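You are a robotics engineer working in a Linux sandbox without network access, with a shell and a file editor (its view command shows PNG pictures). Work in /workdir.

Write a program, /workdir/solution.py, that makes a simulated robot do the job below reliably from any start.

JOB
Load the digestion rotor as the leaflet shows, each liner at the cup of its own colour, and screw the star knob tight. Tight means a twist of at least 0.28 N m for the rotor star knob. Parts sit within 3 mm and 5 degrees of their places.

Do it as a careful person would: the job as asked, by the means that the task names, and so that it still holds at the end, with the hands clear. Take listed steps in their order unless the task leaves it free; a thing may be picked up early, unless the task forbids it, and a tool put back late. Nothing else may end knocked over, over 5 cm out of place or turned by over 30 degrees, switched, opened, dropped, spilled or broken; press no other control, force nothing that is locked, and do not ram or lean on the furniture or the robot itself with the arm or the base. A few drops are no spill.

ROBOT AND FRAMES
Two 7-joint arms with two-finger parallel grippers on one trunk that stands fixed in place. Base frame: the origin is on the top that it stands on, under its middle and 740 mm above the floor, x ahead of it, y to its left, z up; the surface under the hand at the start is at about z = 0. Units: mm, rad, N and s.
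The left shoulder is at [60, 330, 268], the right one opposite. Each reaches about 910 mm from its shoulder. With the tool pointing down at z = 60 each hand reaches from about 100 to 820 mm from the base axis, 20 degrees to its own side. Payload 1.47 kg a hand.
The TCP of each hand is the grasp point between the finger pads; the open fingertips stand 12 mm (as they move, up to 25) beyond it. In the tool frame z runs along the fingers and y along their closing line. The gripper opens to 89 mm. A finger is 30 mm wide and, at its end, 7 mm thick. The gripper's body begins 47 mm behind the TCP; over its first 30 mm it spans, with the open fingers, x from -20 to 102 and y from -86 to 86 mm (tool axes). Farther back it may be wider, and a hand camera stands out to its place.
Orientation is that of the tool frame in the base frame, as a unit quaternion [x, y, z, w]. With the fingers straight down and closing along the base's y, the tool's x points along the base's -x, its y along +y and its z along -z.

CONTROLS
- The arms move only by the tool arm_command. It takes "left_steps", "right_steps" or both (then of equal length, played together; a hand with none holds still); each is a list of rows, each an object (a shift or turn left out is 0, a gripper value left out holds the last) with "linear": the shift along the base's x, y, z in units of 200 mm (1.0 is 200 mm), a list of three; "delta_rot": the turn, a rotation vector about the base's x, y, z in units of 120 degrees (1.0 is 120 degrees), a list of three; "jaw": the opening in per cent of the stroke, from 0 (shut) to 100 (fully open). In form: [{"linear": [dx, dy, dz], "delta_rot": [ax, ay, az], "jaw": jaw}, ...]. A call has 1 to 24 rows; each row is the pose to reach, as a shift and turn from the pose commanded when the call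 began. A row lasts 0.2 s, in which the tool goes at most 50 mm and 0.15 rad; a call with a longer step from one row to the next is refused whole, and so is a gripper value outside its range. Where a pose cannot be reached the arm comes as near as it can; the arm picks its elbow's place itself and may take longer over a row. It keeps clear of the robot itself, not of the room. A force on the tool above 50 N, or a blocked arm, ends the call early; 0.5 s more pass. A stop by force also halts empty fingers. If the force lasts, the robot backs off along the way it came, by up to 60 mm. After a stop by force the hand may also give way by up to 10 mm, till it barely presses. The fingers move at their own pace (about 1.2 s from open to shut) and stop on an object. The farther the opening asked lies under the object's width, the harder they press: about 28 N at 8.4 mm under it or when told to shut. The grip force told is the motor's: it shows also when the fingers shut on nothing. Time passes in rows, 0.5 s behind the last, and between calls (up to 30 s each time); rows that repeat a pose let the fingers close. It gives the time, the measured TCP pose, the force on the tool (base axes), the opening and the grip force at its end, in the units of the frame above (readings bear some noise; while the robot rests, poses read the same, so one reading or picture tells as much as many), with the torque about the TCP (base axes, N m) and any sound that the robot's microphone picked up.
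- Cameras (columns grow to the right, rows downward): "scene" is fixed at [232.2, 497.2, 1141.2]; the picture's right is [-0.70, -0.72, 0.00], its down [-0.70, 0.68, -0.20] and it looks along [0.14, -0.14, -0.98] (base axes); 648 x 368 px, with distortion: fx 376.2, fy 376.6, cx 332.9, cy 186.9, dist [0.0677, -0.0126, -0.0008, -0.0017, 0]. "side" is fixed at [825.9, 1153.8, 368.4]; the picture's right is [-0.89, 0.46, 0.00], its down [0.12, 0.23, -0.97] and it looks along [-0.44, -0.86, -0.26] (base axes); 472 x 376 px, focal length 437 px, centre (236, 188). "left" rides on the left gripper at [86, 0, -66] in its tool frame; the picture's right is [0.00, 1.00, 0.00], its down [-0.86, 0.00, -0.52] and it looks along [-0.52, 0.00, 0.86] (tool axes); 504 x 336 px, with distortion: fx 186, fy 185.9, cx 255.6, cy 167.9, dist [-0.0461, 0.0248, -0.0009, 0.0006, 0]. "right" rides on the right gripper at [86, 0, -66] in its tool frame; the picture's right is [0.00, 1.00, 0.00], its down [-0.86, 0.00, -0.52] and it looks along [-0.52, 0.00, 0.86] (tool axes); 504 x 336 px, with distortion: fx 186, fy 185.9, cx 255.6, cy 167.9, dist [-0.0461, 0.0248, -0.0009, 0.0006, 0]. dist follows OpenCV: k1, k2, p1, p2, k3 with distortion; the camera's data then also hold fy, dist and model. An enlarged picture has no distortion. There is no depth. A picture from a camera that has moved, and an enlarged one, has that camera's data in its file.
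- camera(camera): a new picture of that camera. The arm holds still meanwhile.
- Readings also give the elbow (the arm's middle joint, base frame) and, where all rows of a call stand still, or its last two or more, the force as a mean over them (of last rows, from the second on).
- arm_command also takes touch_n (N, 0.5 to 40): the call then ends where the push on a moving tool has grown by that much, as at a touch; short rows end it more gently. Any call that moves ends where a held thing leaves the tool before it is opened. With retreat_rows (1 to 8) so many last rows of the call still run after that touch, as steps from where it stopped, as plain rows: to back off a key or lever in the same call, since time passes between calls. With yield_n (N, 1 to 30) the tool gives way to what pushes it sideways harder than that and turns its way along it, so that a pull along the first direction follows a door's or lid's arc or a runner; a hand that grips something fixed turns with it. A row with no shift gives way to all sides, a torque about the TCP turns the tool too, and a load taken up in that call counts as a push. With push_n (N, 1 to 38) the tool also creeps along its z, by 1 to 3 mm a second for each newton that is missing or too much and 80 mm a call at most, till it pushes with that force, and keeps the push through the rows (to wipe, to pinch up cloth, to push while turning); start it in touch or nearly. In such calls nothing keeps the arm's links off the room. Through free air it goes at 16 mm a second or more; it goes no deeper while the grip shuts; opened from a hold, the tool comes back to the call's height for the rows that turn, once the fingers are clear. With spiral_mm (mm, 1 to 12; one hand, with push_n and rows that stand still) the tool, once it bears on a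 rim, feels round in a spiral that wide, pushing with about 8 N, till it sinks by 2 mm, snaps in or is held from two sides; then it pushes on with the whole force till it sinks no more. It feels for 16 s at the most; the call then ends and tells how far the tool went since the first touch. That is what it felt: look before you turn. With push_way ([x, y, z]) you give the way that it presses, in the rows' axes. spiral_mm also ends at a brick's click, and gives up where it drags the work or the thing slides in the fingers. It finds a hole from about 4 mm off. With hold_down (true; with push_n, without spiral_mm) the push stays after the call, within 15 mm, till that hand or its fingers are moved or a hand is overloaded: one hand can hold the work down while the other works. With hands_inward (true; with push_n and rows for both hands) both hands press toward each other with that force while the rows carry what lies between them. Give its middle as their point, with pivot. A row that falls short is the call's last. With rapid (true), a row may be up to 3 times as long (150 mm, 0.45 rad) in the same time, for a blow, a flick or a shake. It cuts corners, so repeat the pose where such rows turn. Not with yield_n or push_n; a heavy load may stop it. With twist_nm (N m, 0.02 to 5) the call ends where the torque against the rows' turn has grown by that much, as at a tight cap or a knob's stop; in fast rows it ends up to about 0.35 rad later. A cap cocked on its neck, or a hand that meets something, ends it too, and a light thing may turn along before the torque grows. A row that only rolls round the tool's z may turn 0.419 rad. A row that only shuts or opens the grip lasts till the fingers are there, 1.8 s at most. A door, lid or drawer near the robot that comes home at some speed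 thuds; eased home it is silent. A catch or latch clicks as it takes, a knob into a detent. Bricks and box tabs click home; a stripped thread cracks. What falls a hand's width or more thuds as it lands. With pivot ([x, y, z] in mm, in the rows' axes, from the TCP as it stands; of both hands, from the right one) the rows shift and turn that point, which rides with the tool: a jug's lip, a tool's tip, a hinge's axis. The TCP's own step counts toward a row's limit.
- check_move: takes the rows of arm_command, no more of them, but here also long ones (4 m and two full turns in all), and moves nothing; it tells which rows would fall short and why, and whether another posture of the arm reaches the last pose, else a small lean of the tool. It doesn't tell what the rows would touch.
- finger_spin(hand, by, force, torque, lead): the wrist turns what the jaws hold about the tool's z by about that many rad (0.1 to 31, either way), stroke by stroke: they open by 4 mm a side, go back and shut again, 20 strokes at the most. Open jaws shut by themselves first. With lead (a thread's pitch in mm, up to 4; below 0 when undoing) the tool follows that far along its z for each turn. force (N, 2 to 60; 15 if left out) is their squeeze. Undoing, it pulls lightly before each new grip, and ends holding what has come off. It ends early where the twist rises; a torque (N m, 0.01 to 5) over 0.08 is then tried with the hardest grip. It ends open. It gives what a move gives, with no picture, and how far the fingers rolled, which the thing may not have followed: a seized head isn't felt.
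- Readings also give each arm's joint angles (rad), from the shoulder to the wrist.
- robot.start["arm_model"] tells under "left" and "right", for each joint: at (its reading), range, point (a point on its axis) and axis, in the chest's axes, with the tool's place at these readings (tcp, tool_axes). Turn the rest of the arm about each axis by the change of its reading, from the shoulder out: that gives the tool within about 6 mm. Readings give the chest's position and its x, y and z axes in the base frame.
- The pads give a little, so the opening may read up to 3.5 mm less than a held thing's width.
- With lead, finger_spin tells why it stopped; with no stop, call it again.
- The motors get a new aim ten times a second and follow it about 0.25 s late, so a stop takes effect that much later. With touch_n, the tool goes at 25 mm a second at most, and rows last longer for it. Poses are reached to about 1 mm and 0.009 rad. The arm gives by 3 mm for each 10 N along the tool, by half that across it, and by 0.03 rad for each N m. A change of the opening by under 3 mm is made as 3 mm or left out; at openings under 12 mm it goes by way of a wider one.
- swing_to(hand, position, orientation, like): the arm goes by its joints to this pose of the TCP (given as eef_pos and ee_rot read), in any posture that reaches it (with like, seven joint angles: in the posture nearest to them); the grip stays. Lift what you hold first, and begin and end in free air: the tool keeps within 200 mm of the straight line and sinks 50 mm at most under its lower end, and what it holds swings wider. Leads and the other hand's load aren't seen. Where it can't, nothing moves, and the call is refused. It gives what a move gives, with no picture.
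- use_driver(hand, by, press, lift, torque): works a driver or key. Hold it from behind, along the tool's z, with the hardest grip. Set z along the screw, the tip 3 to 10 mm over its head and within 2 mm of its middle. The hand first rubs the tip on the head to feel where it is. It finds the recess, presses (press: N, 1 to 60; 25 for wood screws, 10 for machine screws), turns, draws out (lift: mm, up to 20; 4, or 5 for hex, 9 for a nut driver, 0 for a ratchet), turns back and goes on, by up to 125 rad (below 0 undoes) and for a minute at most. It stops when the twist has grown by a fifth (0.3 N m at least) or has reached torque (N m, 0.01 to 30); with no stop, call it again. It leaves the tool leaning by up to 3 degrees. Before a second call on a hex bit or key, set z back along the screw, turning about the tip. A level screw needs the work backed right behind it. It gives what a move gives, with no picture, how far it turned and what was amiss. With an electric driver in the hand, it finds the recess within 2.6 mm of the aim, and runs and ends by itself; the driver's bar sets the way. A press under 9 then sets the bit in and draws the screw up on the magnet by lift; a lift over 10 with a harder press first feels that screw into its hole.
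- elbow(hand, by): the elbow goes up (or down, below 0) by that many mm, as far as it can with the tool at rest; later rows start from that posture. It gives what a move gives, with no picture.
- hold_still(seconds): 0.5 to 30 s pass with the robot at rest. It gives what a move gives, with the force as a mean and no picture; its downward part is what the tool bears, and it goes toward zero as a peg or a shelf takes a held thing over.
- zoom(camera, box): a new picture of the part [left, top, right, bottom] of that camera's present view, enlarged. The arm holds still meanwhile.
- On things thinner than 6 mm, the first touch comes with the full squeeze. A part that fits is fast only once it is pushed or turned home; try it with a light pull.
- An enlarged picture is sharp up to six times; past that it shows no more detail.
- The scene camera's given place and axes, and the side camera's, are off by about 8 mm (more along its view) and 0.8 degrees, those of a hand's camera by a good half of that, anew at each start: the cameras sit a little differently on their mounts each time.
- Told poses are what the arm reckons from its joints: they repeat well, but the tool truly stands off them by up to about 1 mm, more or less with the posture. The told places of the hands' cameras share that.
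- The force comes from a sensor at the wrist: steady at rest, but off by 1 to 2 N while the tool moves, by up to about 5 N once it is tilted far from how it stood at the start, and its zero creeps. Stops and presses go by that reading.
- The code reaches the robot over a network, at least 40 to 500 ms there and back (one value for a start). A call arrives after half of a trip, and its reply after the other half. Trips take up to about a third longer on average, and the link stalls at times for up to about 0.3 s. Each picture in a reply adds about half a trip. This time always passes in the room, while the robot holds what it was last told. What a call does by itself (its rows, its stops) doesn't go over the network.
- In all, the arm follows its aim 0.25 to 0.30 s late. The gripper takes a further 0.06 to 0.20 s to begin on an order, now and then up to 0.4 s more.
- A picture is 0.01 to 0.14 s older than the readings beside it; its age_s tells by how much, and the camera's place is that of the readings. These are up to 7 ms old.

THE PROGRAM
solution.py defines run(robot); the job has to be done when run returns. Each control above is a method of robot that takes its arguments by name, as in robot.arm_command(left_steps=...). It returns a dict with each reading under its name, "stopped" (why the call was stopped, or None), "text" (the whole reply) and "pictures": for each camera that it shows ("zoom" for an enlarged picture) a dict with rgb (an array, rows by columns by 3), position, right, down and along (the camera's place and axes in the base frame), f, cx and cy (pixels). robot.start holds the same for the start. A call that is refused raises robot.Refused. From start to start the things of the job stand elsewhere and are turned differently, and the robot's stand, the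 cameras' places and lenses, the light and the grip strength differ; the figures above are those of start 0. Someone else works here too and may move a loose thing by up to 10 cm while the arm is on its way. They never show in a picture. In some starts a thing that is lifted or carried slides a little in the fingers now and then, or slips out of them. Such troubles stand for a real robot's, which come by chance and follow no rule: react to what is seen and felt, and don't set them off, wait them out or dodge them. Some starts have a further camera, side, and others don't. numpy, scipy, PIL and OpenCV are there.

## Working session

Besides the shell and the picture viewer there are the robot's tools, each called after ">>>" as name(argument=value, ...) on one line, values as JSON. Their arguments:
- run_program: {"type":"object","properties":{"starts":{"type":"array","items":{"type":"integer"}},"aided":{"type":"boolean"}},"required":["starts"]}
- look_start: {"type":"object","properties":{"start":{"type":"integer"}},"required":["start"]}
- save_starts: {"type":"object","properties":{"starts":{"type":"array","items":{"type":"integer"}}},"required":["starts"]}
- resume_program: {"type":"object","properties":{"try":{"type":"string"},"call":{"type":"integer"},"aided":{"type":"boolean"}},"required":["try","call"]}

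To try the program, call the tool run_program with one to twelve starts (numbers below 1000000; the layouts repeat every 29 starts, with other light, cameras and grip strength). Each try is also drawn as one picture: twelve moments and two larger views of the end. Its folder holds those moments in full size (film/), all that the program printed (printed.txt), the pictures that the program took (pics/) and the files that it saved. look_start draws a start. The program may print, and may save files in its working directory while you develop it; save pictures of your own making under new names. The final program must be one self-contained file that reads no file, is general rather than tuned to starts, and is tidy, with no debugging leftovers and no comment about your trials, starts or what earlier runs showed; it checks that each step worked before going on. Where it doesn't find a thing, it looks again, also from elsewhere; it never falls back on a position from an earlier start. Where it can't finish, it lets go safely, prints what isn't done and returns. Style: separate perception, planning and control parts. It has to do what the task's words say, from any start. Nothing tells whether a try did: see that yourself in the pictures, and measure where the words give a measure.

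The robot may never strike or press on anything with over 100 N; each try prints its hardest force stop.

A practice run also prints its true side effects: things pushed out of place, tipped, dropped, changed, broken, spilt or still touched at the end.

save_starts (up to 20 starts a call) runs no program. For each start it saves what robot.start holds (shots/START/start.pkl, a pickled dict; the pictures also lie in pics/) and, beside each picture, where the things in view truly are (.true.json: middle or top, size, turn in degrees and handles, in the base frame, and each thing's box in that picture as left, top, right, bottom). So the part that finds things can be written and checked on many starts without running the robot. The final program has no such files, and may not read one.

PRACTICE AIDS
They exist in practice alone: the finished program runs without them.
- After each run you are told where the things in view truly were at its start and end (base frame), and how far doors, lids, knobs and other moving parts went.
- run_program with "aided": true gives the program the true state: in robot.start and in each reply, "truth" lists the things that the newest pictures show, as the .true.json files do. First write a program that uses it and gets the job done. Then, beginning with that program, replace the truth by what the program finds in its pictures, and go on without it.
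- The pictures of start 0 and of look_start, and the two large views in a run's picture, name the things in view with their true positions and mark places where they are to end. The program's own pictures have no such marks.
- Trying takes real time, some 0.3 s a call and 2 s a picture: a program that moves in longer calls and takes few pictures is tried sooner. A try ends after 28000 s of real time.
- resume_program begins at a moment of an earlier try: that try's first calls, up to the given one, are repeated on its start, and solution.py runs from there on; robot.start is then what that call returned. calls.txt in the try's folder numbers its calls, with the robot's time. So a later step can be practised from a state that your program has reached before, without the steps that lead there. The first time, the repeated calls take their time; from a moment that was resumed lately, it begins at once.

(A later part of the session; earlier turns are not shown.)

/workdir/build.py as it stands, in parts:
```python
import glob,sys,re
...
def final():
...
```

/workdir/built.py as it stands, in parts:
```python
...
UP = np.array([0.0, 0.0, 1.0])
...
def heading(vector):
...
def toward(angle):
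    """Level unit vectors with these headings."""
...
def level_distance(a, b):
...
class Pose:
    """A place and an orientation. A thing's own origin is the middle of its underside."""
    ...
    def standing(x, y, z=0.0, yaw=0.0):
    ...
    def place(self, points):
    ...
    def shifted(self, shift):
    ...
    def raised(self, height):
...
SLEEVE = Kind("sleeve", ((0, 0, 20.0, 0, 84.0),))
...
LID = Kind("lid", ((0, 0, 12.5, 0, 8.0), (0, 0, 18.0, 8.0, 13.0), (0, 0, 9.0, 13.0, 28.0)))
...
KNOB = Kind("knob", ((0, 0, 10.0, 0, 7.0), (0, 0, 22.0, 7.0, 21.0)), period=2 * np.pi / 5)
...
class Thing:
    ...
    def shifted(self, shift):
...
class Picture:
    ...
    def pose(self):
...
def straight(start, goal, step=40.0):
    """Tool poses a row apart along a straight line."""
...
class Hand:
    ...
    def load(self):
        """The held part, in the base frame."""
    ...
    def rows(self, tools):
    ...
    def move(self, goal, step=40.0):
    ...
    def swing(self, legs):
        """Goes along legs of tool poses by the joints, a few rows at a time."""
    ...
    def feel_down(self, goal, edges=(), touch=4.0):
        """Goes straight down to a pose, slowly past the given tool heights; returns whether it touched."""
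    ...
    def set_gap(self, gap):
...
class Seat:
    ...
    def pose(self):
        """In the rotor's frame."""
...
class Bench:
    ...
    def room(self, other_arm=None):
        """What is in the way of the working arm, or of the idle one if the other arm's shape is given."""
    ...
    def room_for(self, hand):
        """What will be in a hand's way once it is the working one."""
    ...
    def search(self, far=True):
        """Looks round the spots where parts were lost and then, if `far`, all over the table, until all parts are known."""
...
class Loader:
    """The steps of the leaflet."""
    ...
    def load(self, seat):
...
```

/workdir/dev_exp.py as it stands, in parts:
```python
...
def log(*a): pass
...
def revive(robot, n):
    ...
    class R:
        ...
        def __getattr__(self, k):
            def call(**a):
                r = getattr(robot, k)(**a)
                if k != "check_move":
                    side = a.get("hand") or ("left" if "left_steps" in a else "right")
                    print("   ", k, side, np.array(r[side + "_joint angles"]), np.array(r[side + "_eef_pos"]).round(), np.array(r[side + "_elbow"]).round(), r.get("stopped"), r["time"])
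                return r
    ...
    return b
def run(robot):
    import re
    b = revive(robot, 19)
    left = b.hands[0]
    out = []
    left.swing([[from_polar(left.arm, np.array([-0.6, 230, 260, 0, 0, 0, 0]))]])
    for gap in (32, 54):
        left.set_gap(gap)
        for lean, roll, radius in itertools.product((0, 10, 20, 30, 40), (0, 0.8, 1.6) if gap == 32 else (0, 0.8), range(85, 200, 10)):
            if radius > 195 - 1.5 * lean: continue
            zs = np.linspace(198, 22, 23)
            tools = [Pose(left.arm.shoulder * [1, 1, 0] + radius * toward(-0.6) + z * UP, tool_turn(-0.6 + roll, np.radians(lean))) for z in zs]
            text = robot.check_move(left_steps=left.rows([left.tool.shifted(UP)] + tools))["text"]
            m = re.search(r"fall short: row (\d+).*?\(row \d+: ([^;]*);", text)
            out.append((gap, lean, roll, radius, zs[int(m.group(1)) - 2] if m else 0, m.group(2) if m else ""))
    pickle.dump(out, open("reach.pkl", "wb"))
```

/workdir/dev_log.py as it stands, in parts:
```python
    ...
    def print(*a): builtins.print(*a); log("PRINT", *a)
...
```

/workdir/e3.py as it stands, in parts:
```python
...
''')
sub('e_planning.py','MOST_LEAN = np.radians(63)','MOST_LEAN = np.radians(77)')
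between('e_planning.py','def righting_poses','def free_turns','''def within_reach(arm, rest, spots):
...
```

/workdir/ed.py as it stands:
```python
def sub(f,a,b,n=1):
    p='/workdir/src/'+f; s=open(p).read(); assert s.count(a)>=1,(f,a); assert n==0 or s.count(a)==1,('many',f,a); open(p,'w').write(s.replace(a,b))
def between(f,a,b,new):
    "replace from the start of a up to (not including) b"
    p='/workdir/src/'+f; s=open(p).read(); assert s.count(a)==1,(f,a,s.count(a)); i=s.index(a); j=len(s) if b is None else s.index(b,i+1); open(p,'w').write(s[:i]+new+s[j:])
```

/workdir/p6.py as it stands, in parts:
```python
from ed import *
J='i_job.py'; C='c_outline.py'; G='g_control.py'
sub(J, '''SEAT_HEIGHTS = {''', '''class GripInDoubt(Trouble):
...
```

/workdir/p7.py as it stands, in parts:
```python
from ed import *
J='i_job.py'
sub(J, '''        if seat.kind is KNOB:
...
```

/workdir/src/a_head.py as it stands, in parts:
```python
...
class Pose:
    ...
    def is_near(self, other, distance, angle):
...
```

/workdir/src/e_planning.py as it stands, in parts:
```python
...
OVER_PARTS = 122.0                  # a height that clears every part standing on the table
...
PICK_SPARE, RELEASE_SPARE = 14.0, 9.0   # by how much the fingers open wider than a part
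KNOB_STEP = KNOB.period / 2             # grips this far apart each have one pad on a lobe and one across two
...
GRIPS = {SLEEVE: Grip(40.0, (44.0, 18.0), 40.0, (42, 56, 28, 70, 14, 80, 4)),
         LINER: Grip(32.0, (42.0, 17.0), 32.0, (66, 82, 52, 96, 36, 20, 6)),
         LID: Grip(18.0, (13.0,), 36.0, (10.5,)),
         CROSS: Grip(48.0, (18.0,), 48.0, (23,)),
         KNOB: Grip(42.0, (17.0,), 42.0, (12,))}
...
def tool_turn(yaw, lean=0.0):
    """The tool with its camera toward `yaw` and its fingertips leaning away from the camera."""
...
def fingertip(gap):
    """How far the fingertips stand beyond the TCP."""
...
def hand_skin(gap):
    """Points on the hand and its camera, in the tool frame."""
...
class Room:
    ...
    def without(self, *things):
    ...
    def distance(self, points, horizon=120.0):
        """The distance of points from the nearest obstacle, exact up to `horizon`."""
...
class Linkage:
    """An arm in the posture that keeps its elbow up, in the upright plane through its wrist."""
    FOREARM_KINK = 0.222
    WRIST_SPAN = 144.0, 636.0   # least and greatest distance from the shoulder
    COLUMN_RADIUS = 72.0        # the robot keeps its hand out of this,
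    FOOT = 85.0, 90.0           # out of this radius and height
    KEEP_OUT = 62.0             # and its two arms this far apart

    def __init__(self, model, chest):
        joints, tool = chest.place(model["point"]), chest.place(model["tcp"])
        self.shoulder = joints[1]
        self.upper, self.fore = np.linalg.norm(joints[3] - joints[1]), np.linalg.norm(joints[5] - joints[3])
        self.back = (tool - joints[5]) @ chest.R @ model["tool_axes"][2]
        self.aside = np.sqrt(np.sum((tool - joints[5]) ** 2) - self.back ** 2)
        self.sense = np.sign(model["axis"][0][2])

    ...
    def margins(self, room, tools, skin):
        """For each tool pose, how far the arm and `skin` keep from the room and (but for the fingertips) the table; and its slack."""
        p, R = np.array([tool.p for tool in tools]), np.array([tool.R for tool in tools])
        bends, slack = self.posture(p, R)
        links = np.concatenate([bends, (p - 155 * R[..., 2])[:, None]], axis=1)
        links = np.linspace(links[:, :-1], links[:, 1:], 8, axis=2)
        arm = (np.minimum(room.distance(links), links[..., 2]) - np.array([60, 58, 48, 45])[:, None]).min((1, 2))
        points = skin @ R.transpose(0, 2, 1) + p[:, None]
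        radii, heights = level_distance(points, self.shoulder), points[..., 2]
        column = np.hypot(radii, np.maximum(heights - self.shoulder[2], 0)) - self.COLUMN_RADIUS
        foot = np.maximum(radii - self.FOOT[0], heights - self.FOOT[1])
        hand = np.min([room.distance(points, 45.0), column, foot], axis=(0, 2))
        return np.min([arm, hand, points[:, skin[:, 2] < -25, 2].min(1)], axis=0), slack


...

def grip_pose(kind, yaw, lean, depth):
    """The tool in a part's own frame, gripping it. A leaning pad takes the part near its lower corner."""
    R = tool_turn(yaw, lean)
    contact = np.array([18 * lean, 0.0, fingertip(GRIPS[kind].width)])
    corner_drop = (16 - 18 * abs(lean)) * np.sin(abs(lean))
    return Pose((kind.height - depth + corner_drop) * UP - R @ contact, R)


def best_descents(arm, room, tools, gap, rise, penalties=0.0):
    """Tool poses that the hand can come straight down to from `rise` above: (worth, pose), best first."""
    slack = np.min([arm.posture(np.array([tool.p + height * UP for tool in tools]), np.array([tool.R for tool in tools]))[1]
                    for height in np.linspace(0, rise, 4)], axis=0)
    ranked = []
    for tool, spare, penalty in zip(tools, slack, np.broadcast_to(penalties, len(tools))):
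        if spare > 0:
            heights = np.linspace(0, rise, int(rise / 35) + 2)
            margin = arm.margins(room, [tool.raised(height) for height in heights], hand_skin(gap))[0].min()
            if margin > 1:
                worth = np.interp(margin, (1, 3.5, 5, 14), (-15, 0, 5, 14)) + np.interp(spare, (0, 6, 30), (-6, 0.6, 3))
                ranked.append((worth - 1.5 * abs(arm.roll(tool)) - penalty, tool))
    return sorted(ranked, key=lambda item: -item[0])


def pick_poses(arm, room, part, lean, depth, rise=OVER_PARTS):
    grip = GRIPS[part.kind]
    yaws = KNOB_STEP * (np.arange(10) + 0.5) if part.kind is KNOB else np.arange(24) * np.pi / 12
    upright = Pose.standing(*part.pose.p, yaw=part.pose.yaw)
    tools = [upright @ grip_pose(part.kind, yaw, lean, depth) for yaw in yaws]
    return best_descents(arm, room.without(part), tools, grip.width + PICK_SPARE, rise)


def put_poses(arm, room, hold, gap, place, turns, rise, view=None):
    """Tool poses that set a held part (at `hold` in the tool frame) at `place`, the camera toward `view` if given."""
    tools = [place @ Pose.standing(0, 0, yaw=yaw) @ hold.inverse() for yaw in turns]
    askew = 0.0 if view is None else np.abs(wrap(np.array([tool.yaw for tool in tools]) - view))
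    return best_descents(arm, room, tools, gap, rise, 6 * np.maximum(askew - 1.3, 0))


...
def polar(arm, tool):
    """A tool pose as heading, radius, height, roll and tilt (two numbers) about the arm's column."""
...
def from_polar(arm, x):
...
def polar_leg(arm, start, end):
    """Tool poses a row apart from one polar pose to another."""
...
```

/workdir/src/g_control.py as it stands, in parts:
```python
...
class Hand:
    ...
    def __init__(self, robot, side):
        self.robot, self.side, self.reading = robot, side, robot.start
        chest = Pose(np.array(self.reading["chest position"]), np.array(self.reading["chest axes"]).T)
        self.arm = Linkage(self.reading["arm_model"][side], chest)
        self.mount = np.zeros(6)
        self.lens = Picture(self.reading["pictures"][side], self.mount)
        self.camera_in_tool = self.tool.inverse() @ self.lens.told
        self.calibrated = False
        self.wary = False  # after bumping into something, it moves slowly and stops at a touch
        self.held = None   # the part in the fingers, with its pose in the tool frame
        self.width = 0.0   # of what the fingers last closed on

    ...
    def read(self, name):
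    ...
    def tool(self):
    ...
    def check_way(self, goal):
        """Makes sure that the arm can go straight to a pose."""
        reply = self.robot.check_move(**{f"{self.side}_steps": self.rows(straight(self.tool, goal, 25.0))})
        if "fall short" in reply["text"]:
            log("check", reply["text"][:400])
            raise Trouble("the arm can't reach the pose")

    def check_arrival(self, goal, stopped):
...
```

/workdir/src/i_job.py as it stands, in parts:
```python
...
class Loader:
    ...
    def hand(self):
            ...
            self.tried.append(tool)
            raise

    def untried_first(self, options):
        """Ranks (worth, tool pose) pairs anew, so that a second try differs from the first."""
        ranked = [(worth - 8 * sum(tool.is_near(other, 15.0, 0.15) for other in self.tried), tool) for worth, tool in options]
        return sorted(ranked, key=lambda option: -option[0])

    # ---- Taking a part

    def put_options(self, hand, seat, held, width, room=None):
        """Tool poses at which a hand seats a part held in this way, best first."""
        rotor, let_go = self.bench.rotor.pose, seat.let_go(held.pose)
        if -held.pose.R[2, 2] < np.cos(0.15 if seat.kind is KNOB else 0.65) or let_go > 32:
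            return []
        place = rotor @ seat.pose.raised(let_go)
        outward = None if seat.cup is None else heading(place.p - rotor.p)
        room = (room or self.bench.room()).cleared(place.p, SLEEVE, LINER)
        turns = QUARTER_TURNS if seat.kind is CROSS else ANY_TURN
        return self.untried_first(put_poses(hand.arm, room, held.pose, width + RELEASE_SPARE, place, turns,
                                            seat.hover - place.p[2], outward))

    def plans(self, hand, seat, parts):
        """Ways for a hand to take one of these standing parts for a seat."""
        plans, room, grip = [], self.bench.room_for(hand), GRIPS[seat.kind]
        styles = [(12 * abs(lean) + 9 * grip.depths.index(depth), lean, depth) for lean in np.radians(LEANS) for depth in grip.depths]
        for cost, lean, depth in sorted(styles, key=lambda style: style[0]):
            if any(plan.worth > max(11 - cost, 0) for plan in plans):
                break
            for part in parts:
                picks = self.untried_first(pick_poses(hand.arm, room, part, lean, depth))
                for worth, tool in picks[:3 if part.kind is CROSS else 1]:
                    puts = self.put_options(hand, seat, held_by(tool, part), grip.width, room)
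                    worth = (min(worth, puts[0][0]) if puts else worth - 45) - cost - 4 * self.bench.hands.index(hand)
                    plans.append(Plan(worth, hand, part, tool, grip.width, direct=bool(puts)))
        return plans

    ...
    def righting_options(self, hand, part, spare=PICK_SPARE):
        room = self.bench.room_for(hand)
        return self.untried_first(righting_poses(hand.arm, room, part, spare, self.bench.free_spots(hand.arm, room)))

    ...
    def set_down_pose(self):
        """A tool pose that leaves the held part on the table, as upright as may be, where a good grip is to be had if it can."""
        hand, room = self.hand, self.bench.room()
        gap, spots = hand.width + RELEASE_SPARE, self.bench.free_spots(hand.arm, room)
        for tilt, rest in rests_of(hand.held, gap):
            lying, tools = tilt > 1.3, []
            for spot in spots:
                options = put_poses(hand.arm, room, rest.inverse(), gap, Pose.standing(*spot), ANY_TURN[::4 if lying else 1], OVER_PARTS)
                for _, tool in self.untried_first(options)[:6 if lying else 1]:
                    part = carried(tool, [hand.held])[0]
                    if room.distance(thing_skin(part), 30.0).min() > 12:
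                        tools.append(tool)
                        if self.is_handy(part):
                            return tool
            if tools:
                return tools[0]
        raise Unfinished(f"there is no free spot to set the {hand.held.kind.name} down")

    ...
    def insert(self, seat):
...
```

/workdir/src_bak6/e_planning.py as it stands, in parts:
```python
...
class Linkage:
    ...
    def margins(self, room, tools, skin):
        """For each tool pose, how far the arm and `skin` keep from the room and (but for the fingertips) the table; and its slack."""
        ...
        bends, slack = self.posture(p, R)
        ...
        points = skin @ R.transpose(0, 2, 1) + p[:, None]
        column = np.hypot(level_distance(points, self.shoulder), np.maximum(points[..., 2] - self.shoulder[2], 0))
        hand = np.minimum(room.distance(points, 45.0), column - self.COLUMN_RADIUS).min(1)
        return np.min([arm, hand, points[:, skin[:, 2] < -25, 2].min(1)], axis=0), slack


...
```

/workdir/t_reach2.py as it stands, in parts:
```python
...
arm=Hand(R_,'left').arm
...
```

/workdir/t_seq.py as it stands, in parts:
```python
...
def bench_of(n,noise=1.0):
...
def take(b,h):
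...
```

```bash
cd /workdir && cat > /tmp/e.py <<'EOF'
import sys; sys.path.insert(0,'/workdir')
from ed import *
f='g_control.py'
sub(f,'''        self.held = None   # the part in the fingers''','''        self.balked = []   # tool poses that the arm turned out not to reach
        self.held = None   # the part in the fingers''')
sub(f,'''            log("check", reply["text"][:400])
''','''            log("check", reply["text"][:400])
            self.balked.append(goal)
''')
f='i_job.py'
between(f,'    def untried_first(self, options):','    # ---- Taking a part','''    def untried_first(self, hand, options):
        """Ranks (worth, tool pose) pairs anew: a second try is to differ from the first, in lean or hand if the arm fell short."""
        def doubts(tool):
            balked = [other for other in hand.balked if np.linalg.norm(tool.p - other.p) < 40]
            same_lean = sum(abs(tool.pose_lean - other.pose_lean) < 0.08 for other in balked)
            return sum(tool.is_near(other, 15.0, 0.15) for other in self.tried) + len(balked) + same_lean

        return sorted(((worth - 8 * doubts(tool), tool) for worth, tool in options), key=lambda option: -option[0])

'''.replace('pose_lean','tilt'))
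s=open('/workdir/src/i_job.py').read()
import re
s=s.replace('self.untried_first(put_poses','self.untried_first(hand, put_poses').replace('self.untried_first(pick_poses','self.untried_first(hand, pick_poses').replace('self.untried_first(righting_poses','self.untried_first(hand, righting_poses').replace('self.untried_first(options)','self.untried_first(hand, options)')
open('/workdir/src/i_job.py','w').write(s)
EOF
python3 /tmp/e.py; grep -n "untried_first" src/i_job.py; grep -n -A4 "def tilt" src/a_head.py; (python3 t_seq.py $(seq 0 14) > /tmp/s1.txt 2>&1 & python3 t_seq.py $(seq 15 28) 1039 > /tmp/s2.txt 2>&1; wait); cat /tmp/s1.txt /tmp/s2.txt | sed 's/\[(.*)\] //'
```

```text
418:    def untried_first(self, hand, options):
438:        return self.untried_first(hand, put_poses(hand.arm, room, held.pose, width + RELEASE_SPARE, place, turns,
449:                picks = self.untried_first(hand, pick_poses(hand.arm, room, part, lean, depth))
466:        return self.untried_first(hand, righting_poses(hand.arm, room, part, spare, self.bench.free_spots(hand.arm, room)))
605:                for _, tool in self.untried_first(hand, options)[:6 if lying else 1]:
107:    def tilt(self):
108-        return np.arccos(np.clip(self.R[2, 2], -1, 1))
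109-
110-
111-@dataclass(frozen=True, eq=False)
0 ['lid:12 l20 z44', '[4, -3]'] 10s
1 ['lid:11 l20 z44', '[4, -3]'] 10s
2 ['liner:10 l20 z90', 'lid:5 l20 z44', '[4, -3]'] 10s
3 ['lid:13 l20 z44', '[4, -3]'] 9s
4 ['sleeve:-10 l30 z94', 'sleeve:9 l20 z68', '[3, -4]'] 19s
5 ['sleeve:-15 l30 z94', 'liner:5 l10 z89', 'lid:12 l20 z44', '[3, -3]'] 19s
6 ['sleeve:-9 l20 z94', 'sleeve:NONE', 'lid:12 l20 z44', '[3, -3]'] 9s
7 ['lid:12 l20 z44', 'lid:12 l20 z44', '[4, -3]'] 9s
8 ['sleeve:11 l20 z68', 'lid:12 l20 z44', 'knob:4 l0 z27', '[4, -3]'] 8s
9 ['sleeve:4 l0 z64', 'knob:OTHER -36 l20 z31 relay', '[3, -4]'] 14s
10 ['sleeve:5 l30 z68', 'sleeve:4 l30 z68', 'sleeve:12 l20 z68', '[3, -4]'] 20s
11 ['lid:12 l20 z44', 'lid:12 l20 z44', '[4, -3]'] 9s
12 ['sleeve:-15 l30 z94', 'liner:5 l10 z89', 'lid:13 l20 z44', 'knob:OTHER -36 l10 z30 relay', '[3, -3]'] 26s
13 ['sleeve:1 l30 z68', 'sleeve:7 l30 z68', '[3, -3]'] 19s
14 ['sleeve:10 l20 z68', '[4, -3]'] 8s
15 ['[3, -3]'] 9s
16 ['lid:13 l20 z44', '[4, -3]'] 9s
17 ['knob:6 l0 z27', '[4, -3]'] 10s
18 ['sleeve:7 l10 z66', 'lid:12 l20 z44', 'knob:OTHER 3 l0 z27', '[3, -4]'] 9s
19 ['sleeve:13 l20 z68', 'lid:NONE', 'knob:5 l0 z27', '[4, -3]'] 8s
20 ['liner:-2 l30 z116', 'lid:11 l20 z44', 'knob:OTHER -40 l10 z30 relay', '[3, -3]'] 12s
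21 ['sleeve:12 l20 z68', 'sleeve:12 l20 z68', '[3, -3]'] 6s
22 ['lid:12 l20 z44', '[3, -3]'] 8s
23 ['lid:-5 l30 z45', '[4, -3]'] 9s
25 ['[3, -3]'] 9s
26 ['sleeve:9 l20 z68', 'knob:-43 l10 z30 relay', '[4, -3]'] 9s
27 ['sleeve:-15 l30 z94', 'liner:6 l10 z89', '[3, -3]'] 18s
28 ['lid:8 l20 z44', '[3, -3]'] 8s
1039 ['sleeve:2 l0 z90', 'lid:NONE', '[4, -3]'] 17s
```

```bash
cd /workdir && python3 - <<'EOF'
s=open('/workdir/dev_exp.py').read()
s=s[:s.index('def run(robot):')]+'''def run(robot):
    import re
    b = revive(robot, 19)
    left = b.hands[0]
    out = []
    left.swing([[from_polar(left.arm, np.array([-0.6, 230, 260, 0, 0, 0, 0]))]])
    for gap in (25, 32, 47, 54):
        left.set_gap(gap)
        for lean, roll, z in itertools.product((10, 20, 30, 40), (0, 0.26, 0.52, -0.52), (45, 70, 94, 130)):
            rs = np.linspace(128, 84, 23)
            tools = [Pose(left.arm.shoulder * [1, 1, 0] + radius * toward(-0.6) + z * UP, tool_turn(-0.6 + roll, np.radians(lean))) for radius in rs]
            text = robot.check_move(left_steps=left.rows([tools[0].shifted(50 * toward(-0.6))] + tools))["text"]
            m = re.search(r"fall short: row (\\d+).*?\\(row \\d+: ([^;]*);", text)
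            out.append((gap, lean, roll, z, rs[int(m.group(1)) - 2] if m else 0, m.group(2) if m else ""))
    pickle.dump(out, open("reach.pkl", "wb"))
    left.set_gap(32)
    lid = Thing(LID, Pose.standing(149, 270))
    for lean in (20, 15):
        tool = lid.pose @ grip_pose(LID, heading(lid.pose.p - left.arm.shoulder), np.radians(lean), 13.0)
        print("lean", lean, polar(left.arm, tool))
        left.move(tool.raised(122))
        left.call("elbow", hand="left", by=200)
        print(robot.check_move(left_steps=left.rows(straight(left.tool, tool, 25)))["text"][:200])
        for h in (60, 30, 15, 0):
            left.feel_down(tool.raised(h))
            print("      err", left.tool.p - tool.raised(h).p, Rotation.from_matrix(left.tool.R @ tool.R.T).as_rotvec(), left.read("contact_force"))
        left.move(tool.raised(122), 30)
'''
open('/workdir/dev_exp.py','w').write(s)
EOF
python3 build.py dev_exp.py; grep -E "pick lid|choice" runs/022_start19/log.txt | tail -8; grep -E -A3 "pick lid None \[1[23][0-9]" runs/036_start1039/log.txt | head
```

```text
283 pick lid None [529.54 205.98   0.  ] moved [0.09 1.05 0.  ] 0.89 [ -0.26 485.64  39.98   0.26   0.     0.     0.  ]
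298 choice left 15.85 True
301 pick lid None [367.51  33.57   0.  ] moved [-0.3   0.25  0.  ] 0.91 [ -0.77 427.12  39.98   0.77   0.     0.     0.  ]
316 choice left 6.64 True
319 pick lid None [148.7  269.95   0.  ] moved [-0.24 -0.11  0.  ] 0.89 [ -0.61 111.02  44.63  -0.44   0.     0.52  -0.  ]
334 choice left 11.36 True
352 choice left 4.67 True
365 choice right -0.13 True
345 pick lid None [129.95 247.19   0.  ] moved [-0.75 -0.03  0.  ] 0.89 [ -0.88 112.58  44.63  -0.17   0.     0.52  -0.  ]
349 confirm lid 0.73 [-0.01  0.37 -0.05] 1.00
349    pic 82
351 confirm lid 0.69 [ 0.03  0.42 -0.17] 1.00
```

>>> resume_program(try="runs/036_start135", call=292)

```text
start 135: the program ran to its end; ended at 476 s after 278 calls; force stops 0; side effects: none; picture: runs/038_start135/film.png
truly, at the start (base frame, mm): digestion rotor middle [323.0, 187.0, 84.0], turned -141.0 degrees; pressure sleeve middle [327.0, 487.0, 42.0], turned -2.0 degrees; red banded liner middle [194.0, -88.0, 52.0], turned -62.0 degrees; liner lid middle [530.0, 206.0, 14.0], turned 97.0 degrees; pressure sleeve middle [217.0, 336.0, 42.0], turned 72.0 degrees; yellow banded liner middle [202.0, 13.0, 52.0], turned -23.0 degrees; liner lid middle [149.0, 270.0, 14.0], turned -15.0 degrees; pressure sleeve middle [437.0, 372.0, 42.0], turned -49.0 degrees; green banded liner middle [289.0, -38.0, 52.0], turned -157.0 degrees; liner lid middle [260.0, 49.0, 14.0], turned 58.0 degrees; pressure sleeve middle [627.0, 434.0, 42.0], turned -96.0 degrees; blue banded liner middle [166.0, 118.0, 52.0], turned 69.0 degrees; liner lid middle [368.0, 33.0, 14.0], turned -114.0 degrees; rotor clamping cross middle [700.0, 295.0, 15.0], turned 134.0 degrees; rotor star knob middle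 [110.0, 51.0, 11.0], turned -1.0 degrees; leaflet middle [513.0, -30.0, 133.0], turned -135.0 degrees
truly, at the end (base frame, mm): digestion rotor middle [323.0, 187.0, 84.0], turned -141.0 degrees; pressure sleeve middle [317.0, 132.0, 56.0], turned -117.0 degrees; red banded liner middle [329.0, 243.0, 66.0], turned -46.0 degrees; liner lid middle [268.0, 192.0, 124.0], turned -25.0 degrees; pressure sleeve middle [378.0, 181.0, 56.0], turned 47.0 degrees; yellow banded liner middle [267.0, 193.0, 66.0], turned -120.0 degrees; liner lid middle [149.0, 270.0, 14.0], turned -15.0 degrees; pressure sleeve middle [329.0, 243.0, 56.0], turned 36.0 degrees; green banded liner middle [316.0, 131.0, 66.0], turned -165.0 degrees; liner lid middle [330.0, 243.0, 124.0], turned 122.0 degrees; pressure sleeve middle [267.0, 193.0, 56.0], turned 100.0 degrees; blue banded liner middle [378.0, 181.0, 66.0], turned 103.0 degrees; liner lid middle [317.0, 131.0, 124.0], turned -160.0 degrees; rotor clamping cross middle [700.0, 295.0, 15.0], turned 134.0 degrees; rotor star knob middle [110.0, 51.0, 11.0], turned -1.0 degrees
left [ 0.58 -0.89  0.01  3.12  0.01  1.26 -0.01] [152. 269.  87.] [-104.  436.  493.] stopped in row 2 (left hand): the force on the tool changed by as much as was asked; the commanded pose now lies on the row's line, as far along as the tool got 459.8
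      err [ 0.81  0.18 12.75] [-0. -0.  0.] [0.1 0.3 0.2]
    arm_command left [ 0.58 -0.9   0.01  3.13  0.01  1.26 -0.01] [152. 269.  86.] [-106.  437.  491.] stopped in row 1 (left hand): the force on the tool changed by as much as was asked; the commanded pose now lies on the row's line, as far along as the tool got 460.8
      err [ 0.91  0.48 27.45] [-0.   -0.01  0.  ] [ 0.   0.4 -0.4]
    arm_command left [ 1.41 -1.36 -1.05  3.05 -0.8   1.66  0.73] [152. 269.  86.] [ 59. 614. 356.] stopped in row 1 (left hand): the force on the tool changed by as much as was asked; the commanded pose now lies on the row's line, as far along as the tool got 463.0
      err [ 0.61  0.78 41.95] [-0.01 -0.    0.01] [ 0.   0.3 -0.3]
    arm_command left [ 1.52 -1.4  -0.76  2.89 -0.51  1.84  0.79] [151. 268. 166.] [ 83. 614. 356.] None 464.6
lean 15 [ -0.59 109.25  43.27   0.    -0.     0.26   0.  ]
    arm_command left [ 1.5  -1.52 -0.71  2.93 -0.53  1.87  0.81] [151. 268. 165.] [ 74. 622. 322.] None 465.8
    elbow left [ 1.5  -1.52 -0.71  2.93 -0.53  1.87  0.81] [151. 268. 165.] [ 74. 622. 323.] None 466.7
every row is in reach
    arm_command left [ 1.38 -1.53 -0.93  3.08 -0.75  1.76  0.74] [150. 269. 104.] [ 45. 624. 311.] None 470.1
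      err [-0.19  0.37  0.53] [ 0.  0. -0.] [ 0.2  0.1 -0.1]
    arm_command left [ 1.31 -1.48 -1.07  3.14 -0.9   1.68  0.72] [150. 269.  73.] [ 30. 622. 318.] None 471.9
      err [-0.39 -0.13 -0.17] [-0.  0.  0.] [ 0.2  0.  -0.1]
    arm_command left [ 1.3  -1.48 -1.08  3.14 -0.91  1.67  0.72] [150. 269.  71.] [ 28. 621. 320.] stopped in row 1 (left hand): the force on the tool changed by as much as was asked; the commanded pose now lies on the row's line, as far along as the tool got 472.9
      err [-0.09 -0.13 13.03] [-0.01 -0.    0.  ] [ 0.1  0.  -0.2]
    arm_command left [ 1.3  -1.48 -1.07  3.14 -0.91  1.66  0.71] [151. 268.  71.] [ 27. 621. 321.] stopped in row 1 (left hand): the force on the tool changed by as much as was asked; the commanded pose now lies on the row's line, as far along as the tool got 474.0
      err [ 0.81 -0.83 28.13] [-0.01 -0.01  0.  ] [0.  0.4 1.1]
    arm_command left [ 1.72 -1.72 -0.81  2.9  -0.61  2.03  1.03] [150. 270. 165.] [140. 617. 261.] None 476.3
```

```bash
cd /workdir && head -16 runs/038_start135/printed.txt | cut -c1-150; cat > t_reach4.py <<'EOF'
from t_reach2 import *
out=pickle.load(open('runs/038_start135/reach.pkl','rb'))
for key,g in itertools.groupby(out,key=lambda o:o[:2]):
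    line=[]
    for gap,lean,roll,z,rf,why in g:
        t=Pose(arm.shoulder*[1,1,0]+(rf+2)*toward(-0.6)+z*UP,tool_turn(-0.6+roll,np.radians(lean)))
        p=t.place(hand_skin(gap)); r=level_distance(p,arm.shoulder)
        line.append('%3d%s(%2.0f)'%(rf+2,why[:1] or ' ',r[p[:,2]<268].min()) if rf else '    -   ')
        if len(line)%5==4: line.append('|')
    print(key,' '.join(line))
EOF
python3 t_reach4.py
```

```text
    swing_to left [ 0.6  -0.91  0.    2.65  0.    1.39 -0.01] [250. 200. 260.] [-104.  441.  490.] None 419.9
    arm_command left [ 0.59 -0.9   0.    2.65  0.    1.39 -0.01] [250. 200. 260.] [-103.  441.  491.] None 420.7
    arm_command left [ 0.59 -0.9   0.    2.65  0.    1.39 -0.01] [250. 200. 260.] [-103.  441.  491.] None 428.8
    arm_command left [ 0.59 -0.9   0.    2.65  0.    1.39 -0.01] [250. 200. 260.] [-103.  441.  491.] None 436.4
    arm_command left [ 0.59 -0.9   0.    2.65  0.    1.39 -0.01] [250. 200. 260.] [-103.  441.  491.] None 443.9
    arm_command left [ 0.59 -0.9   0.    2.65  0.    1.39 -0.01] [250. 200. 260.] [-103.  441.  491.] None 452.0
lean 20 [ -0.59 109.98  43.95   0.    -0.     0.35   0.  ]
    arm_command left [ 0.58 -1.04  0.01  2.94  0.01  1.59 -0.01] [151. 268. 166.] [-129.  454.  462.] None 453.9
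    elbow left [ 0.58 -1.04  0.01  2.94  0.01  1.59 -0.01] [151. 268. 166.] [-129.  454.  462.] None 454.8
every row is in reach
    arm_command left [ 0.58 -0.94  0.01  3.09  0.01  1.35 -0.01] [151. 268. 104.] [-112.  442.  483.] None 458.1
      err [ 0.01 -0.62 -0.35] [-0.  0.  0.] [0.2 0.3 0. ]
    arm_command left [ 0.58 -0.89  0.01  3.12  0.01  1.26 -0.01] [152. 269.  87.] [-104.  436.  493.] stopped in row 2 (left hand): the force on the t
      err [ 0.81  0.18 12.75] [-0. -0.  0.] [0.1 0.3 0.2]
    arm_command left [ 0.58 -0.9   0.01  3.13  0.01  1.26 -0.01] [152. 269.  86.] [-106.  437.  491.] stopped in row 1 (left hand): the force on the t
      err [ 0.91  0.48 27.45] [-0.   -0.01  0.  ] [ 0.   0.4 -0.4]
Counter({"the arm would meet the robot's body": 109, '': 82, 'joint 2, 4 at its end (1 is at the shoulder)': 29})
(25, 10) 118j(79) 108t(69) 106t(67) 102t(63) | 120j(78) 110t(68) 108t(66) 104t(62) | 124j(81) 114j(71) 110t(67) 104t(61) | 122j(79) 110j(67) 106t(63) 106t(63) |
(25, 20) 100t(77) 102t(79) 102t(79)  90t(67) | 104t(77) 106t(79) 106t(79)  94t(67) | 108t(78) 110t(80) 110t(80)  98t(68) | 104t(74) 108t(78) 108t(78)  96t(66) |
(25, 30) 104t(79) 106t(81) 106t(81)  94t(69) | 108t(79) 110t(81) 110t(81)  98t(69) | 110t(78) 112t(80) 112t(80) 100t(68) | 110t(78) 110t(78) 110t(78)  98t(66) |
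(25, 40) 108t(81) 108t(81) 108t(81)  96t(69) | 112t(81) 112t(81) 112t(81) 100t(69) | 114t(80) 114t(80) 114t(80) 102t(68) | 112t(78) 112t(78) 112t(78) 100t(66) |
(32, 10) 118j(79) 108t(69) 106t(67) 102t(63) | 120j(78) 110t(68) 108t(66) 104t(62) | 124j(81) 114j(71) 110t(67) 104t(61) | 122j(79) 110j(67) 106t(63) 106t(63) |
(32, 20) 100t(77) 102t(79) 102t(79)  90t(67) | 104t(77) 108t(81) 108t(81)  94t(67) | 108t(77) 110t(79) 110t(79)  98t(67) | 106t(75) 108t(77) 108t(77)  96t(65) |
(32, 30) 104t(80) 106t(82) 106t(82)  92t(68) | 108t(78) 110t(80) 110t(80)  98t(69) | 112t(78) 114t(80) 114t(80) 100t(66) | 110t(76) 110t(76) 110t(76)  98t(64) |
(32, 40) 108t(82) 108t(82) 108t(82)  94t(68) | 112t(81) 112t(81) 112t(81) 100t(69) | 114t(79) 114t(79) 114t(79) 102t(67) | 114t(79) 114t(79) 114t(79) 100t(65) |
(47, 10) 118j(79) 108t(69) 106t(67) 102t(63) | 120j(78) 110t(68) 108t(66) 104t(62) | 124j(81) 112j(69) 112t(69) 102t(59) | 122j(79) 110j(67) 106t(63) 106t(63) |
(47, 20)  98t(75) 100t(77) 100t(77)  88t(65) | 106t(80) 108t(82) 108t(82)  96t(70) | 112t(79) 114t(80) 114t(80) 102t(69) | 106t(73) 110t(77) 110t(77)  96t(63) |
(47, 30) 102t(80) 104t(82) 102t(80)  90t(69) | 110t(81) 110t(81) 110t(81)  98t(69) | 116t(80) 116t(80) 116t(80) 104t(68) | 112t(76) 112t(76) 112t(76) 100t(64) |
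(47, 40) 106t(83) 106t(83) 106t(83)  92t(69) | 112t(81) 112t(81) 112t(81) 100t(70) | 118t(81) 118t(81) 118t(81) 106t(69) | 114t(77) 114t(77) 114t(77) 102t(65) |
(54, 10) 118j(79) 108t(69) 106t(67) 102t(63) | 120j(78) 110t(68) 108t(66) 104t(62) | 124j(81) 114t(71) 112t(69) 102t(59) | 122j(79) 110j(67) 106t(63) 106t(63) |
(54, 20)  98t(75) 100t(77) 100t(77)  86t(63) | 106t(80) 108t(82) 108t(82)  94t(68) | 114t(80) 114t(80) 114t(80) 102t(68) | 108t(74) 110t(76) 110t(76)  96t(62) |
(54, 30) 102t(82) 102t(82) 102t(82)  88t(69) | 110t(82) 110t(82) 110t(82)  98t(70) | 118t(82) 118t(82) 118t(82) 104t(68) | 112t(76) 112t(76) 112t(76) 100t(64) |
(54, 40) 104t(82) 104t(82) 104t(82)  90t(69) | 112t(82) 112t(82) 112t(82) 100t(70) | 118t(80) 118t(80) 118t(80) 106t(68) | 114t(76) 114t(76) 114t(76) 102t(65) |
```

```bash
cd /workdir && cat > /tmp/e.py <<'EOF'
import sys; sys.path.insert(0,'/workdir')
from ed import *
f='e_planning.py'
sub(f,'COLUMN_RADIUS = 72.0 ','COLUMN_RADIUS = 68.0 ')
sub(f,'FOOT = 85.0, 90.0           #','FOOT = 80.0, 100.0          #')
between(f,'def grip_pose(kind, yaw, lean, depth):','def best_descents','''def grip_pose(kind, yaw, lean, depth, cornered=1.0):
    """The tool in a part's own frame, gripping it. A leaning pad takes the part more or less near its lower corner."""
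    R, aside = tool_turn(yaw, lean), 18 * lean * cornered
    contact = np.array([aside, 0.0, fingertip(GRIPS[kind].width)])
    corner_drop = (16 - abs(aside)) * np.sin(abs(lean))
    return Pose((kind.height - depth + corner_drop) * UP - R @ contact, R)


''')
between(f,'def pick_poses(','def put_poses','''def pick_poses(arm, room, part, lean, depth, rise=OVER_PARTS):
    yaws = KNOB_STEP * (np.arange(10) + 0.5) if part.kind is KNOB else np.arange(24) * np.pi / 12
    upright = Pose.standing(*part.pose.p, yaw=part.pose.yaw)
    grips = list(itertools.product(yaws, (1.0, 0.55) if abs(lean) > 0.3 else (1.0,)))
    tools = [upright @ grip_pose(part.kind, yaw, lean, depth, cornered) for yaw, cornered in grips]
    penalties = [6 * (1 - cornered) for _, cornered in grips]
    return best_descents(arm, room.without(part), tools, GRIPS[part.kind].width + PICK_SPARE, rise, penalties)


''')
EOF
python3 /tmp/e.py; (python3 t_seq.py $(seq 0 14) > /tmp/s1.txt 2>&1 & python3 t_seq.py $(seq 15 28) 1039 > /tmp/s2.txt 2>&1; wait); cat /tmp/s1.txt /tmp/s2.txt | sed 's/\[(.*)\] //' | grep -E "NONE|:-[0-9]|NOWAY|:[0-5] "
```

```text
2 ['liner:10 l20 z90', 'lid:5 l20 z44', '[4, -3]'] 11s
4 ['sleeve:-10 l30 z94', 'sleeve:9 l20 z68', '[3, -4]'] 28s
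5 ['sleeve:-15 l30 z94', 'liner:5 l10 z89', 'lid:12 l20 z44', '[3, -3]'] 28s
6 ['sleeve:-3 l20 z94', 'sleeve:NONE', 'lid:12 l20 z44', '[3, -3]'] 14s
8 ['sleeve:11 l20 z68', 'lid:12 l20 z44', 'knob:4 l0 z27', '[4, -3]'] 10s
9 ['sleeve:4 l0 z64', 'knob:OTHER -36 l20 z31 relay', '[3, -4]'] 19s
10 ['sleeve:5 l30 z68', 'sleeve:4 l30 z68', 'sleeve:12 l20 z68', '[3, -4]'] 29s
12 ['sleeve:-15 l30 z94', 'liner:5 l10 z89', 'lid:13 l20 z44', 'knob:OTHER -36 l10 z30 relay', '[3, -3]'] 34s
13 ['sleeve:1 l30 z68', 'sleeve:7 l30 z68', '[3, -3]'] 21s
19 ['sleeve:13 l20 z68', 'lid:-2 l30 z45', 'knob:5 l0 z27', '[4, -3]'] 11s
20 ['liner:4 l30 z91', 'lid:11 l20 z44', 'knob:OTHER -40 l10 z30 relay', '[3, -3]'] 15s
23 ['lid:5 l30 z45', '[4, -3]'] 12s
26 ['sleeve:9 l20 z68', 'knob:-43 l10 z30 relay', '[4, -3]'] 11s
27 ['sleeve:-15 l30 z94', 'liner:6 l10 z89', '[3, -3]'] 25s
1039 ['sleeve:2 l0 z90', 'lid:3 l30 z45', '[4, -3]'] 23s
```

```bash
cd /workdir && for r in 033_start122 036_start1021; do grep -E "pick sleeve|choice|check|put sleeve" runs/$r/log.txt | head -16 | cut -c1-170; done; cat > t_six.py <<'EOF'
from t_seq import *
n=int(sys.argv[1]); b=bench_of(n,0); take(b,b.hands[0]); L=Loader(b)
kind={'s':SLEEVE,'l':LID}[sys.argv[2]]
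part=min((p for p in b.loose if p.kind is kind),key=lambda p:level_distance(p.pose.p,b.hand.arm.shoulder))
print(part.pose.p)
for h in b.hands:
  room=b.room_for(h).without(part)
  for lean in (0,10,20,25,30,35,40,-20,-30,-40):
    for depth in GRIPS[kind].depths:
      best=[]
      for cornered in (1,0.55,0,-0.5):
        res=[]
        for yaw in np.arange(48)*np.pi/24:
            t=Pose.standing(*part.pose.p)@grip_pose(kind,yaw,np.radians(lean),depth,cornered)
            m,s=h.arm.margins(room,[t.raised(z) for z in np.linspace(0,122,5)],hand_skin(GRIPS[kind].width+14))
            res.append((min(m.min(),s.min()),m.min(),s.min(),h.arm.roll(t)))
        best.append(max(res))
      if max(best)[0]>-12: print(h.side,lean,depth,' | '.join('m%.1f s%.0f r%.2f'%x[1:] for x in best))
EOF
python3 t_six.py 6 s
```

```text
 41 choice left 9.27 True
 45 pick sleeve None [258.22 459.87   0.  ] moved [-0.3  -0.8   0.11] 0.94 [  0.58 238.04  66.08  -0.06  -0.     0.17   0.  ]
 54 put sleeve at the blue cup 12.22 [ -0.02 236.68  80.98   1.61   0.     0.18  -0.  ]
 65 choice left 10.99 True
 68 pick sleeve None [509.93 553.75   0.  ] moved [-0.82 -0.77  0.29] 0.94 [  0.46 503.55  66.08   0.06  -0.     0.17   0.  ]
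 77 put sleeve at the red cup 13.85 [ -0.36 246.53  80.62  -1.89  -0.     0.18   0.  ]
 88 choice left 0.74 True
 92 pick sleeve None [165.62 312.19   0.  ] moved [-0.71  0.39 -0.02] 0.90 [ -0.19 110.1   68.49  -0.6    0.     0.52  -0.  ]
 93 check left hand would fall short: row 4, 5 (row 4: the arm would meet the robot's body; short by 15.0 mm and 0.0 rad; no clear posture reaches the last pose from here
 95 choice left -0.95 True
 98 pick sleeve None [165.47 311.42   0.  ] moved [-0.12 -0.74  0.  ] 0.91 [ -0.18 109.25  93.71  -0.09  -0.     0.35   0.  ]
107 put sleeve at the green cup 16.52 [ -0.04 317.88 108.32   0.32   0.01   0.35  -0.  ]
117 choice left 0.44 True
121 pick sleeve None [ 94.39 245.77   0.  ] moved [1.95 1.34 0.  ] 0.91 [-1.19 94.53 68.49 -0.12 -0.    0.52  0.  ]
130 put sleeve at the yellow cup 16.82 [ -0.29 326.55  82.15  -0.12   0.01   0.52  -0.  ]
140 choice left 14.45 True
 68 choice left 9.30 True
 71 pick sleeve None [510.03 552.63   0.  ] moved [-2.69 -1.87  0.  ] 0.93 [  0.46 503.19  66.08   0.06  -0.     0.17   0.  ]
 80 put sleeve at the blue cup 11.52 [ -0.02 237.07  81.47   1.77  -0.     0.17   0.  ]
 90 choice left 10.89 True
 94 pick sleeve None [258.07 459.2    0.  ] moved [ 1.18 -4.05  0.  ] 0.93 [  0.58 237.58  66.08  -0.05  -0.     0.17   0.  ]
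103 put sleeve at the red cup 13.30 [ -0.36 246.09  80.82  -1.9    0.     0.17  -0.  ]
114 choice left 0.01 True
118 pick sleeve None [165.33 312.03   0.  ] moved [-1.09 -1.19  0.  ] 0.91 [ -0.19 109.96  68.49  -0.6    0.     0.52  -0.  ]
119 check left hand would fall short: row 4, 5 (row 4: the arm would meet the robot's body; short by 15.0 mm and 0.0 rad; no clear posture reaches the last pose from here
121 choice left -1.08 True
124 pick sleeve None [165.83 310.97   0.  ] moved [ 0.5  -1.02  0.  ] 0.93 [ -0.18 109.81  93.71  -0.08   0.     0.35  -0.  ]
133 put sleeve at the green cup 16.54 [ -0.04 320.24 108.1    0.3   -0.     0.34   0.  ]
143 choice left -1.17 True
147 pick sleeve None [ 94.13 245.87   0.  ] moved [2.27 0.77 0.  ] 0.92 [-1.19 94.47 68.49 -0.12 -0.    0.52  0.  ]
156 put sleeve at the yellow cup 16.80 [ -0.29 326.95  82.87  -0.13   0.     0.53  -0.  ]
166 choice left 14.46 True
[ 94. 245.   0.]
left 20 18.0 m-4.3 s-9 r0.01 | m-1.8 s-6 r0.01 | m1.3 s-4 r0.01 | m4.1 s-3 r0.01
left 25 44.0 m-4.8 s-3 r0.01 | m-1.8 s0 r0.01 | m1.9 s4 r0.01 | m5.3 s6 r0.01
left 25 18.0 m-4.8 s9 r0.01 | m-1.8 s12 r0.01 | m1.9 s16 r0.01 | m5.3 s17 r0.01
left 30 44.0 m-5.0 s17 r0.01 | m-1.6 s21 r0.01 | m2.7 s25 r0.01 | m6.6 s28 r0.01
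left 30 18.0 m-5.0 s28 r0.01 | m-1.6 s31 r0.01 | m2.7 s35 r0.01 | m6.6 s37 r0.01
left 35 44.0 m-5.0 s37 r0.01 | m-1.2 s41 r0.01 | m3.5 s46 r0.01 | m7.8 s49 r0.01
left 35 18.0 m-5.0 s46 r0.01 | m-1.2 s49 r0.01 | m3.5 s54 r0.01 | m7.8 s56 r0.01
left 40 44.0 m-4.6 s57 r0.01 | m-0.6 s61 r0.01 | m4.5 s67 r0.01 | m9.1 s70 r0.01
left 40 18.0 m-4.6 s64 r0.01 | m-0.6 s68 r0.01 | m4.5 s73 r0.01 | m9.1 s75 r0.01
```

```bash
cd /workdir && python3 - <<'EOF'
s=open('/workdir/dev_exp.py').read()
s=s[:s.index('def run(robot):')]+'''def run(robot):
    import re
    b = revive(robot, 19)
    for hand in b.hands:
        hand.set_gap(54)
        sign = 1 if hand.side == "left" else -1
        hand.swing([straight(hand.tool, hand.tool.raised(max(1, 400 - hand.tool.p[2])))])
        hand.swing([polar_leg(hand.arm, polar(hand.arm, hand.tool), np.array([-0.3 * sign, 260, 400, 0, 0, 0, 0]))])
        for z in (45, 94, 130):
            line = []
            for angle in np.arange(-1.8, 1.81, 0.2):
                rs = np.linspace(112, 70, 22)
                tools = [Pose(hand.arm.shoulder * [1, 1, 0] + radius * toward(angle) + z * UP, tool_turn(angle, np.radians(35))) for radius in rs]
                first = tools[0].shifted(80 * toward(angle))
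                text = robot.check_move(**{hand.side + "_steps": hand.rows([first.raised(150), first] + tools)})["text"]
                m = re.search(r"fall short: row (\\d+).*?\\(row \\d+: ([^;]*);", text)
                k = int(m.group(1)) - 3 if m else 22
                r = level_distance(tools[max(k - 1, 0)].place(hand_skin(54)), hand.arm.shoulder).min()
                line.append("%.0f%s" % (r, m.group(2)[0] if m else "-") if k > 0 else "x")
            print(hand.side, z, " ".join(line))
'''
s=s.replace('if k != "check_move":','if False:')
open('/workdir/dev_exp.py','w').write(s)
EOF
python3 build.py dev_exp.py
```

```text
(no output)
```

>>> resume_program(try="runs/036_start135", call=292)

```text
start 135: the program ran to its end; ended at 439 s after 120 calls; force stops 0; side effects: none; picture: runs/039_start135/film.png
truly, at the start (base frame, mm): digestion rotor middle [323.0, 187.0, 84.0], turned -141.0 degrees; pressure sleeve middle [327.0, 487.0, 42.0], turned -2.0 degrees; red banded liner middle [194.0, -88.0, 52.0], turned -62.0 degrees; liner lid middle [530.0, 206.0, 14.0], turned 97.0 degrees; pressure sleeve middle [217.0, 336.0, 42.0], turned 72.0 degrees; yellow banded liner middle [202.0, 13.0, 52.0], turned -23.0 degrees; liner lid middle [149.0, 270.0, 14.0], turned -15.0 degrees; pressure sleeve middle [437.0, 372.0, 42.0], turned -49.0 degrees; green banded liner middle [289.0, -38.0, 52.0], turned -157.0 degrees; liner lid middle [260.0, 49.0, 14.0], turned 58.0 degrees; pressure sleeve middle [627.0, 434.0, 42.0], turned -96.0 degrees; blue banded liner middle [166.0, 118.0, 52.0], turned 69.0 degrees; liner lid middle [368.0, 33.0, 14.0], turned -114.0 degrees; rotor clamping cross middle [700.0, 295.0, 15.0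], turned 134.0 degrees; rotor star knob middle [110.0, 51.0, 11.0], turned -1.0 degrees; leaflet middle [513.0, -30.0, 133.0], turned -135.0 degrees
truly, at the end (base frame, mm): digestion rotor middle [323.0, 187.0, 84.0], turned -141.0 degrees; pressure sleeve middle [317.0, 132.0, 56.0], turned -117.0 degrees; red banded liner middle [329.0, 243.0, 66.0], turned -46.0 degrees; liner lid middle [267.0, 193.0, 124.0], turned -28.0 degrees; pressure sleeve middle [378.0, 181.0, 56.0], turned 47.0 degrees; yellow banded liner middle [267.0, 193.0, 66.0], turned -120.0 degrees; liner lid middle [149.0, 270.0, 14.0], turned -15.0 degrees; pressure sleeve middle [329.0, 243.0, 56.0], turned 36.0 degrees; green banded liner middle [316.0, 131.0, 66.0], turned -165.0 degrees; liner lid middle [330.0, 243.0, 124.0], turned 122.0 degrees; pressure sleeve middle [267.0, 193.0, 56.0], turned 100.0 degrees; blue banded liner middle [378.0, 181.0, 66.0], turned 103.0 degrees; liner lid middle [317.0, 131.0, 124.0], turned -160.0 degrees; rotor clamping cross middle [700.0, 295.0, 15.0], turned 134.0 degrees; rotor star knob middle [110.0, 51.0, 11.0], turned -1.0 degrees; leaflet middle [513.0, -30.0, 133.0], turned -135.0 degrees
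left 45 x x 72t 75t 77t 79t 81t 83t 81t 81t 83t 83t 81t 81t 79t 75t 74t 70t 75t
left 94 x 74t 72t 75t 77t 79t 81t 83t 81t 81t 81t 83t 81t 81t 79t 75t 74t 70t 75t
left 130 x 66t 64t 64t 66t 68t 70t 70t 72t 72t 72t 72t 72t 72t 72t 70t 70t 68t 66t
right 45 75t 70t 74t 75t 77t 81t 81t 83t 81t 81t 81t 83t 81t 79t 77t 75t 72t x x
right 94 75t 70t 74t 75t 77t 81t 81t 83t 81t 81t 81t 83t 81t 79t 77t 75t 72t 74t x
right 130 64t 66t 68t 70t 72t 72t 72t 72t 72t 72t 72t 70t 70t 68t 66t 64t 64t 66t x
```

```bash
cd /workdir && cat > /tmp/e.py <<'EOF'
import sys; sys.path.insert(0,'/workdir')
from ed import *
f='e_planning.py'
between(f,'    COLUMN_RADIUS = 68.0','    def __init__(self, model, chest)','''    COLUMN_RADIUS = 68.0        # the robot keeps its hand out of a column this wide,
    FOOT = 11.0, 96.0           # which at the foot reaches farther ahead by this much, up to this height
    KEEP_OUT = 62.0             # and it keeps its two arms this far apart

''')
between(f,'        radii, heights = level_distance(points, self.shoulder)','        return np.min([arm, hand','''        column = np.hypot(level_distance(points, self.shoulder), np.maximum(points[..., 2] - self.shoulder[2], 0))
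        foot = np.maximum(level_distance(points, self.shoulder + [self.FOOT[0], 0, 0]) - self.COLUMN_RADIUS, points[..., 2] - self.FOOT[1])
        hand = np.min([room.distance(points, 45.0), column - self.COLUMN_RADIUS, foot], axis=(0, 2))
''')
sub(f,'''(1.0, 0.55) if abs(lean) > 0.3 else (1.0,)))''','''[1.0] if abs(lean) < 0.3 else [1.0, 0.55, 0.1] if part.kind.long else [1.0, 0.55]))''')
EOF
python3 /tmp/e.py; (python3 t_seq.py $(seq 0 14) > /tmp/s1.txt 2>&1 & python3 t_seq.py $(seq 15 28) 1039 > /tmp/s2.txt 2>&1; wait); cat /tmp/s1.txt /tmp/s2.txt | sed 's/\[(.*)\] //' | grep -E "NONE|:-[0-9]|NOWAY|:[0-5] "
```

```text
2 ['liner:10 l20 z90', 'lid:5 l20 z44', '[4, -3]'] 11s
4 ['sleeve:-10 l30 z94', 'sleeve:9 l20 z68', '[3, -4]'] 26s
5 ['sleeve:-15 l30 z94', 'liner:5 l10 z89', 'lid:12 l20 z44', '[3, -3]'] 26s
6 ['sleeve:-1 l30 z68', 'sleeve:-1 l20 z94', 'lid:12 l20 z44', '[3, -3]'] 14s
8 ['sleeve:11 l20 z68', 'lid:12 l20 z44', 'knob:4 l0 z27', '[4, -3]'] 8s
9 ['sleeve:4 l0 z64', 'knob:OTHER -36 l20 z31 relay', '[3, -4]'] 16s
10 ['sleeve:5 l30 z68', 'sleeve:4 l30 z68', 'sleeve:12 l20 z68', '[3, -4]'] 28s
12 ['sleeve:-15 l30 z94', 'liner:5 l10 z89', 'lid:13 l20 z44', 'knob:OTHER -36 l10 z30 relay', '[3, -3]'] 32s
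13 ['sleeve:1 l30 z68', 'sleeve:7 l30 z68', '[3, -3]'] 23s
19 ['sleeve:13 l20 z68', 'lid:0 l30 z45', 'knob:5 l0 z27', '[4, -3]'] 9s
20 ['liner:5 l20 z90', 'lid:11 l20 z44', 'knob:OTHER -40 l10 z30 relay', '[3, -3]'] 11s
26 ['sleeve:9 l20 z68', 'knob:-43 l10 z30 relay', '[4, -3]'] 9s
27 ['sleeve:-15 l30 z94', 'liner:6 l10 z89', '[3, -3]'] 24s
1039 ['sleeve:2 l0 z90', 'lid:8 l30 z45', '[4, -3]'] 20s
```

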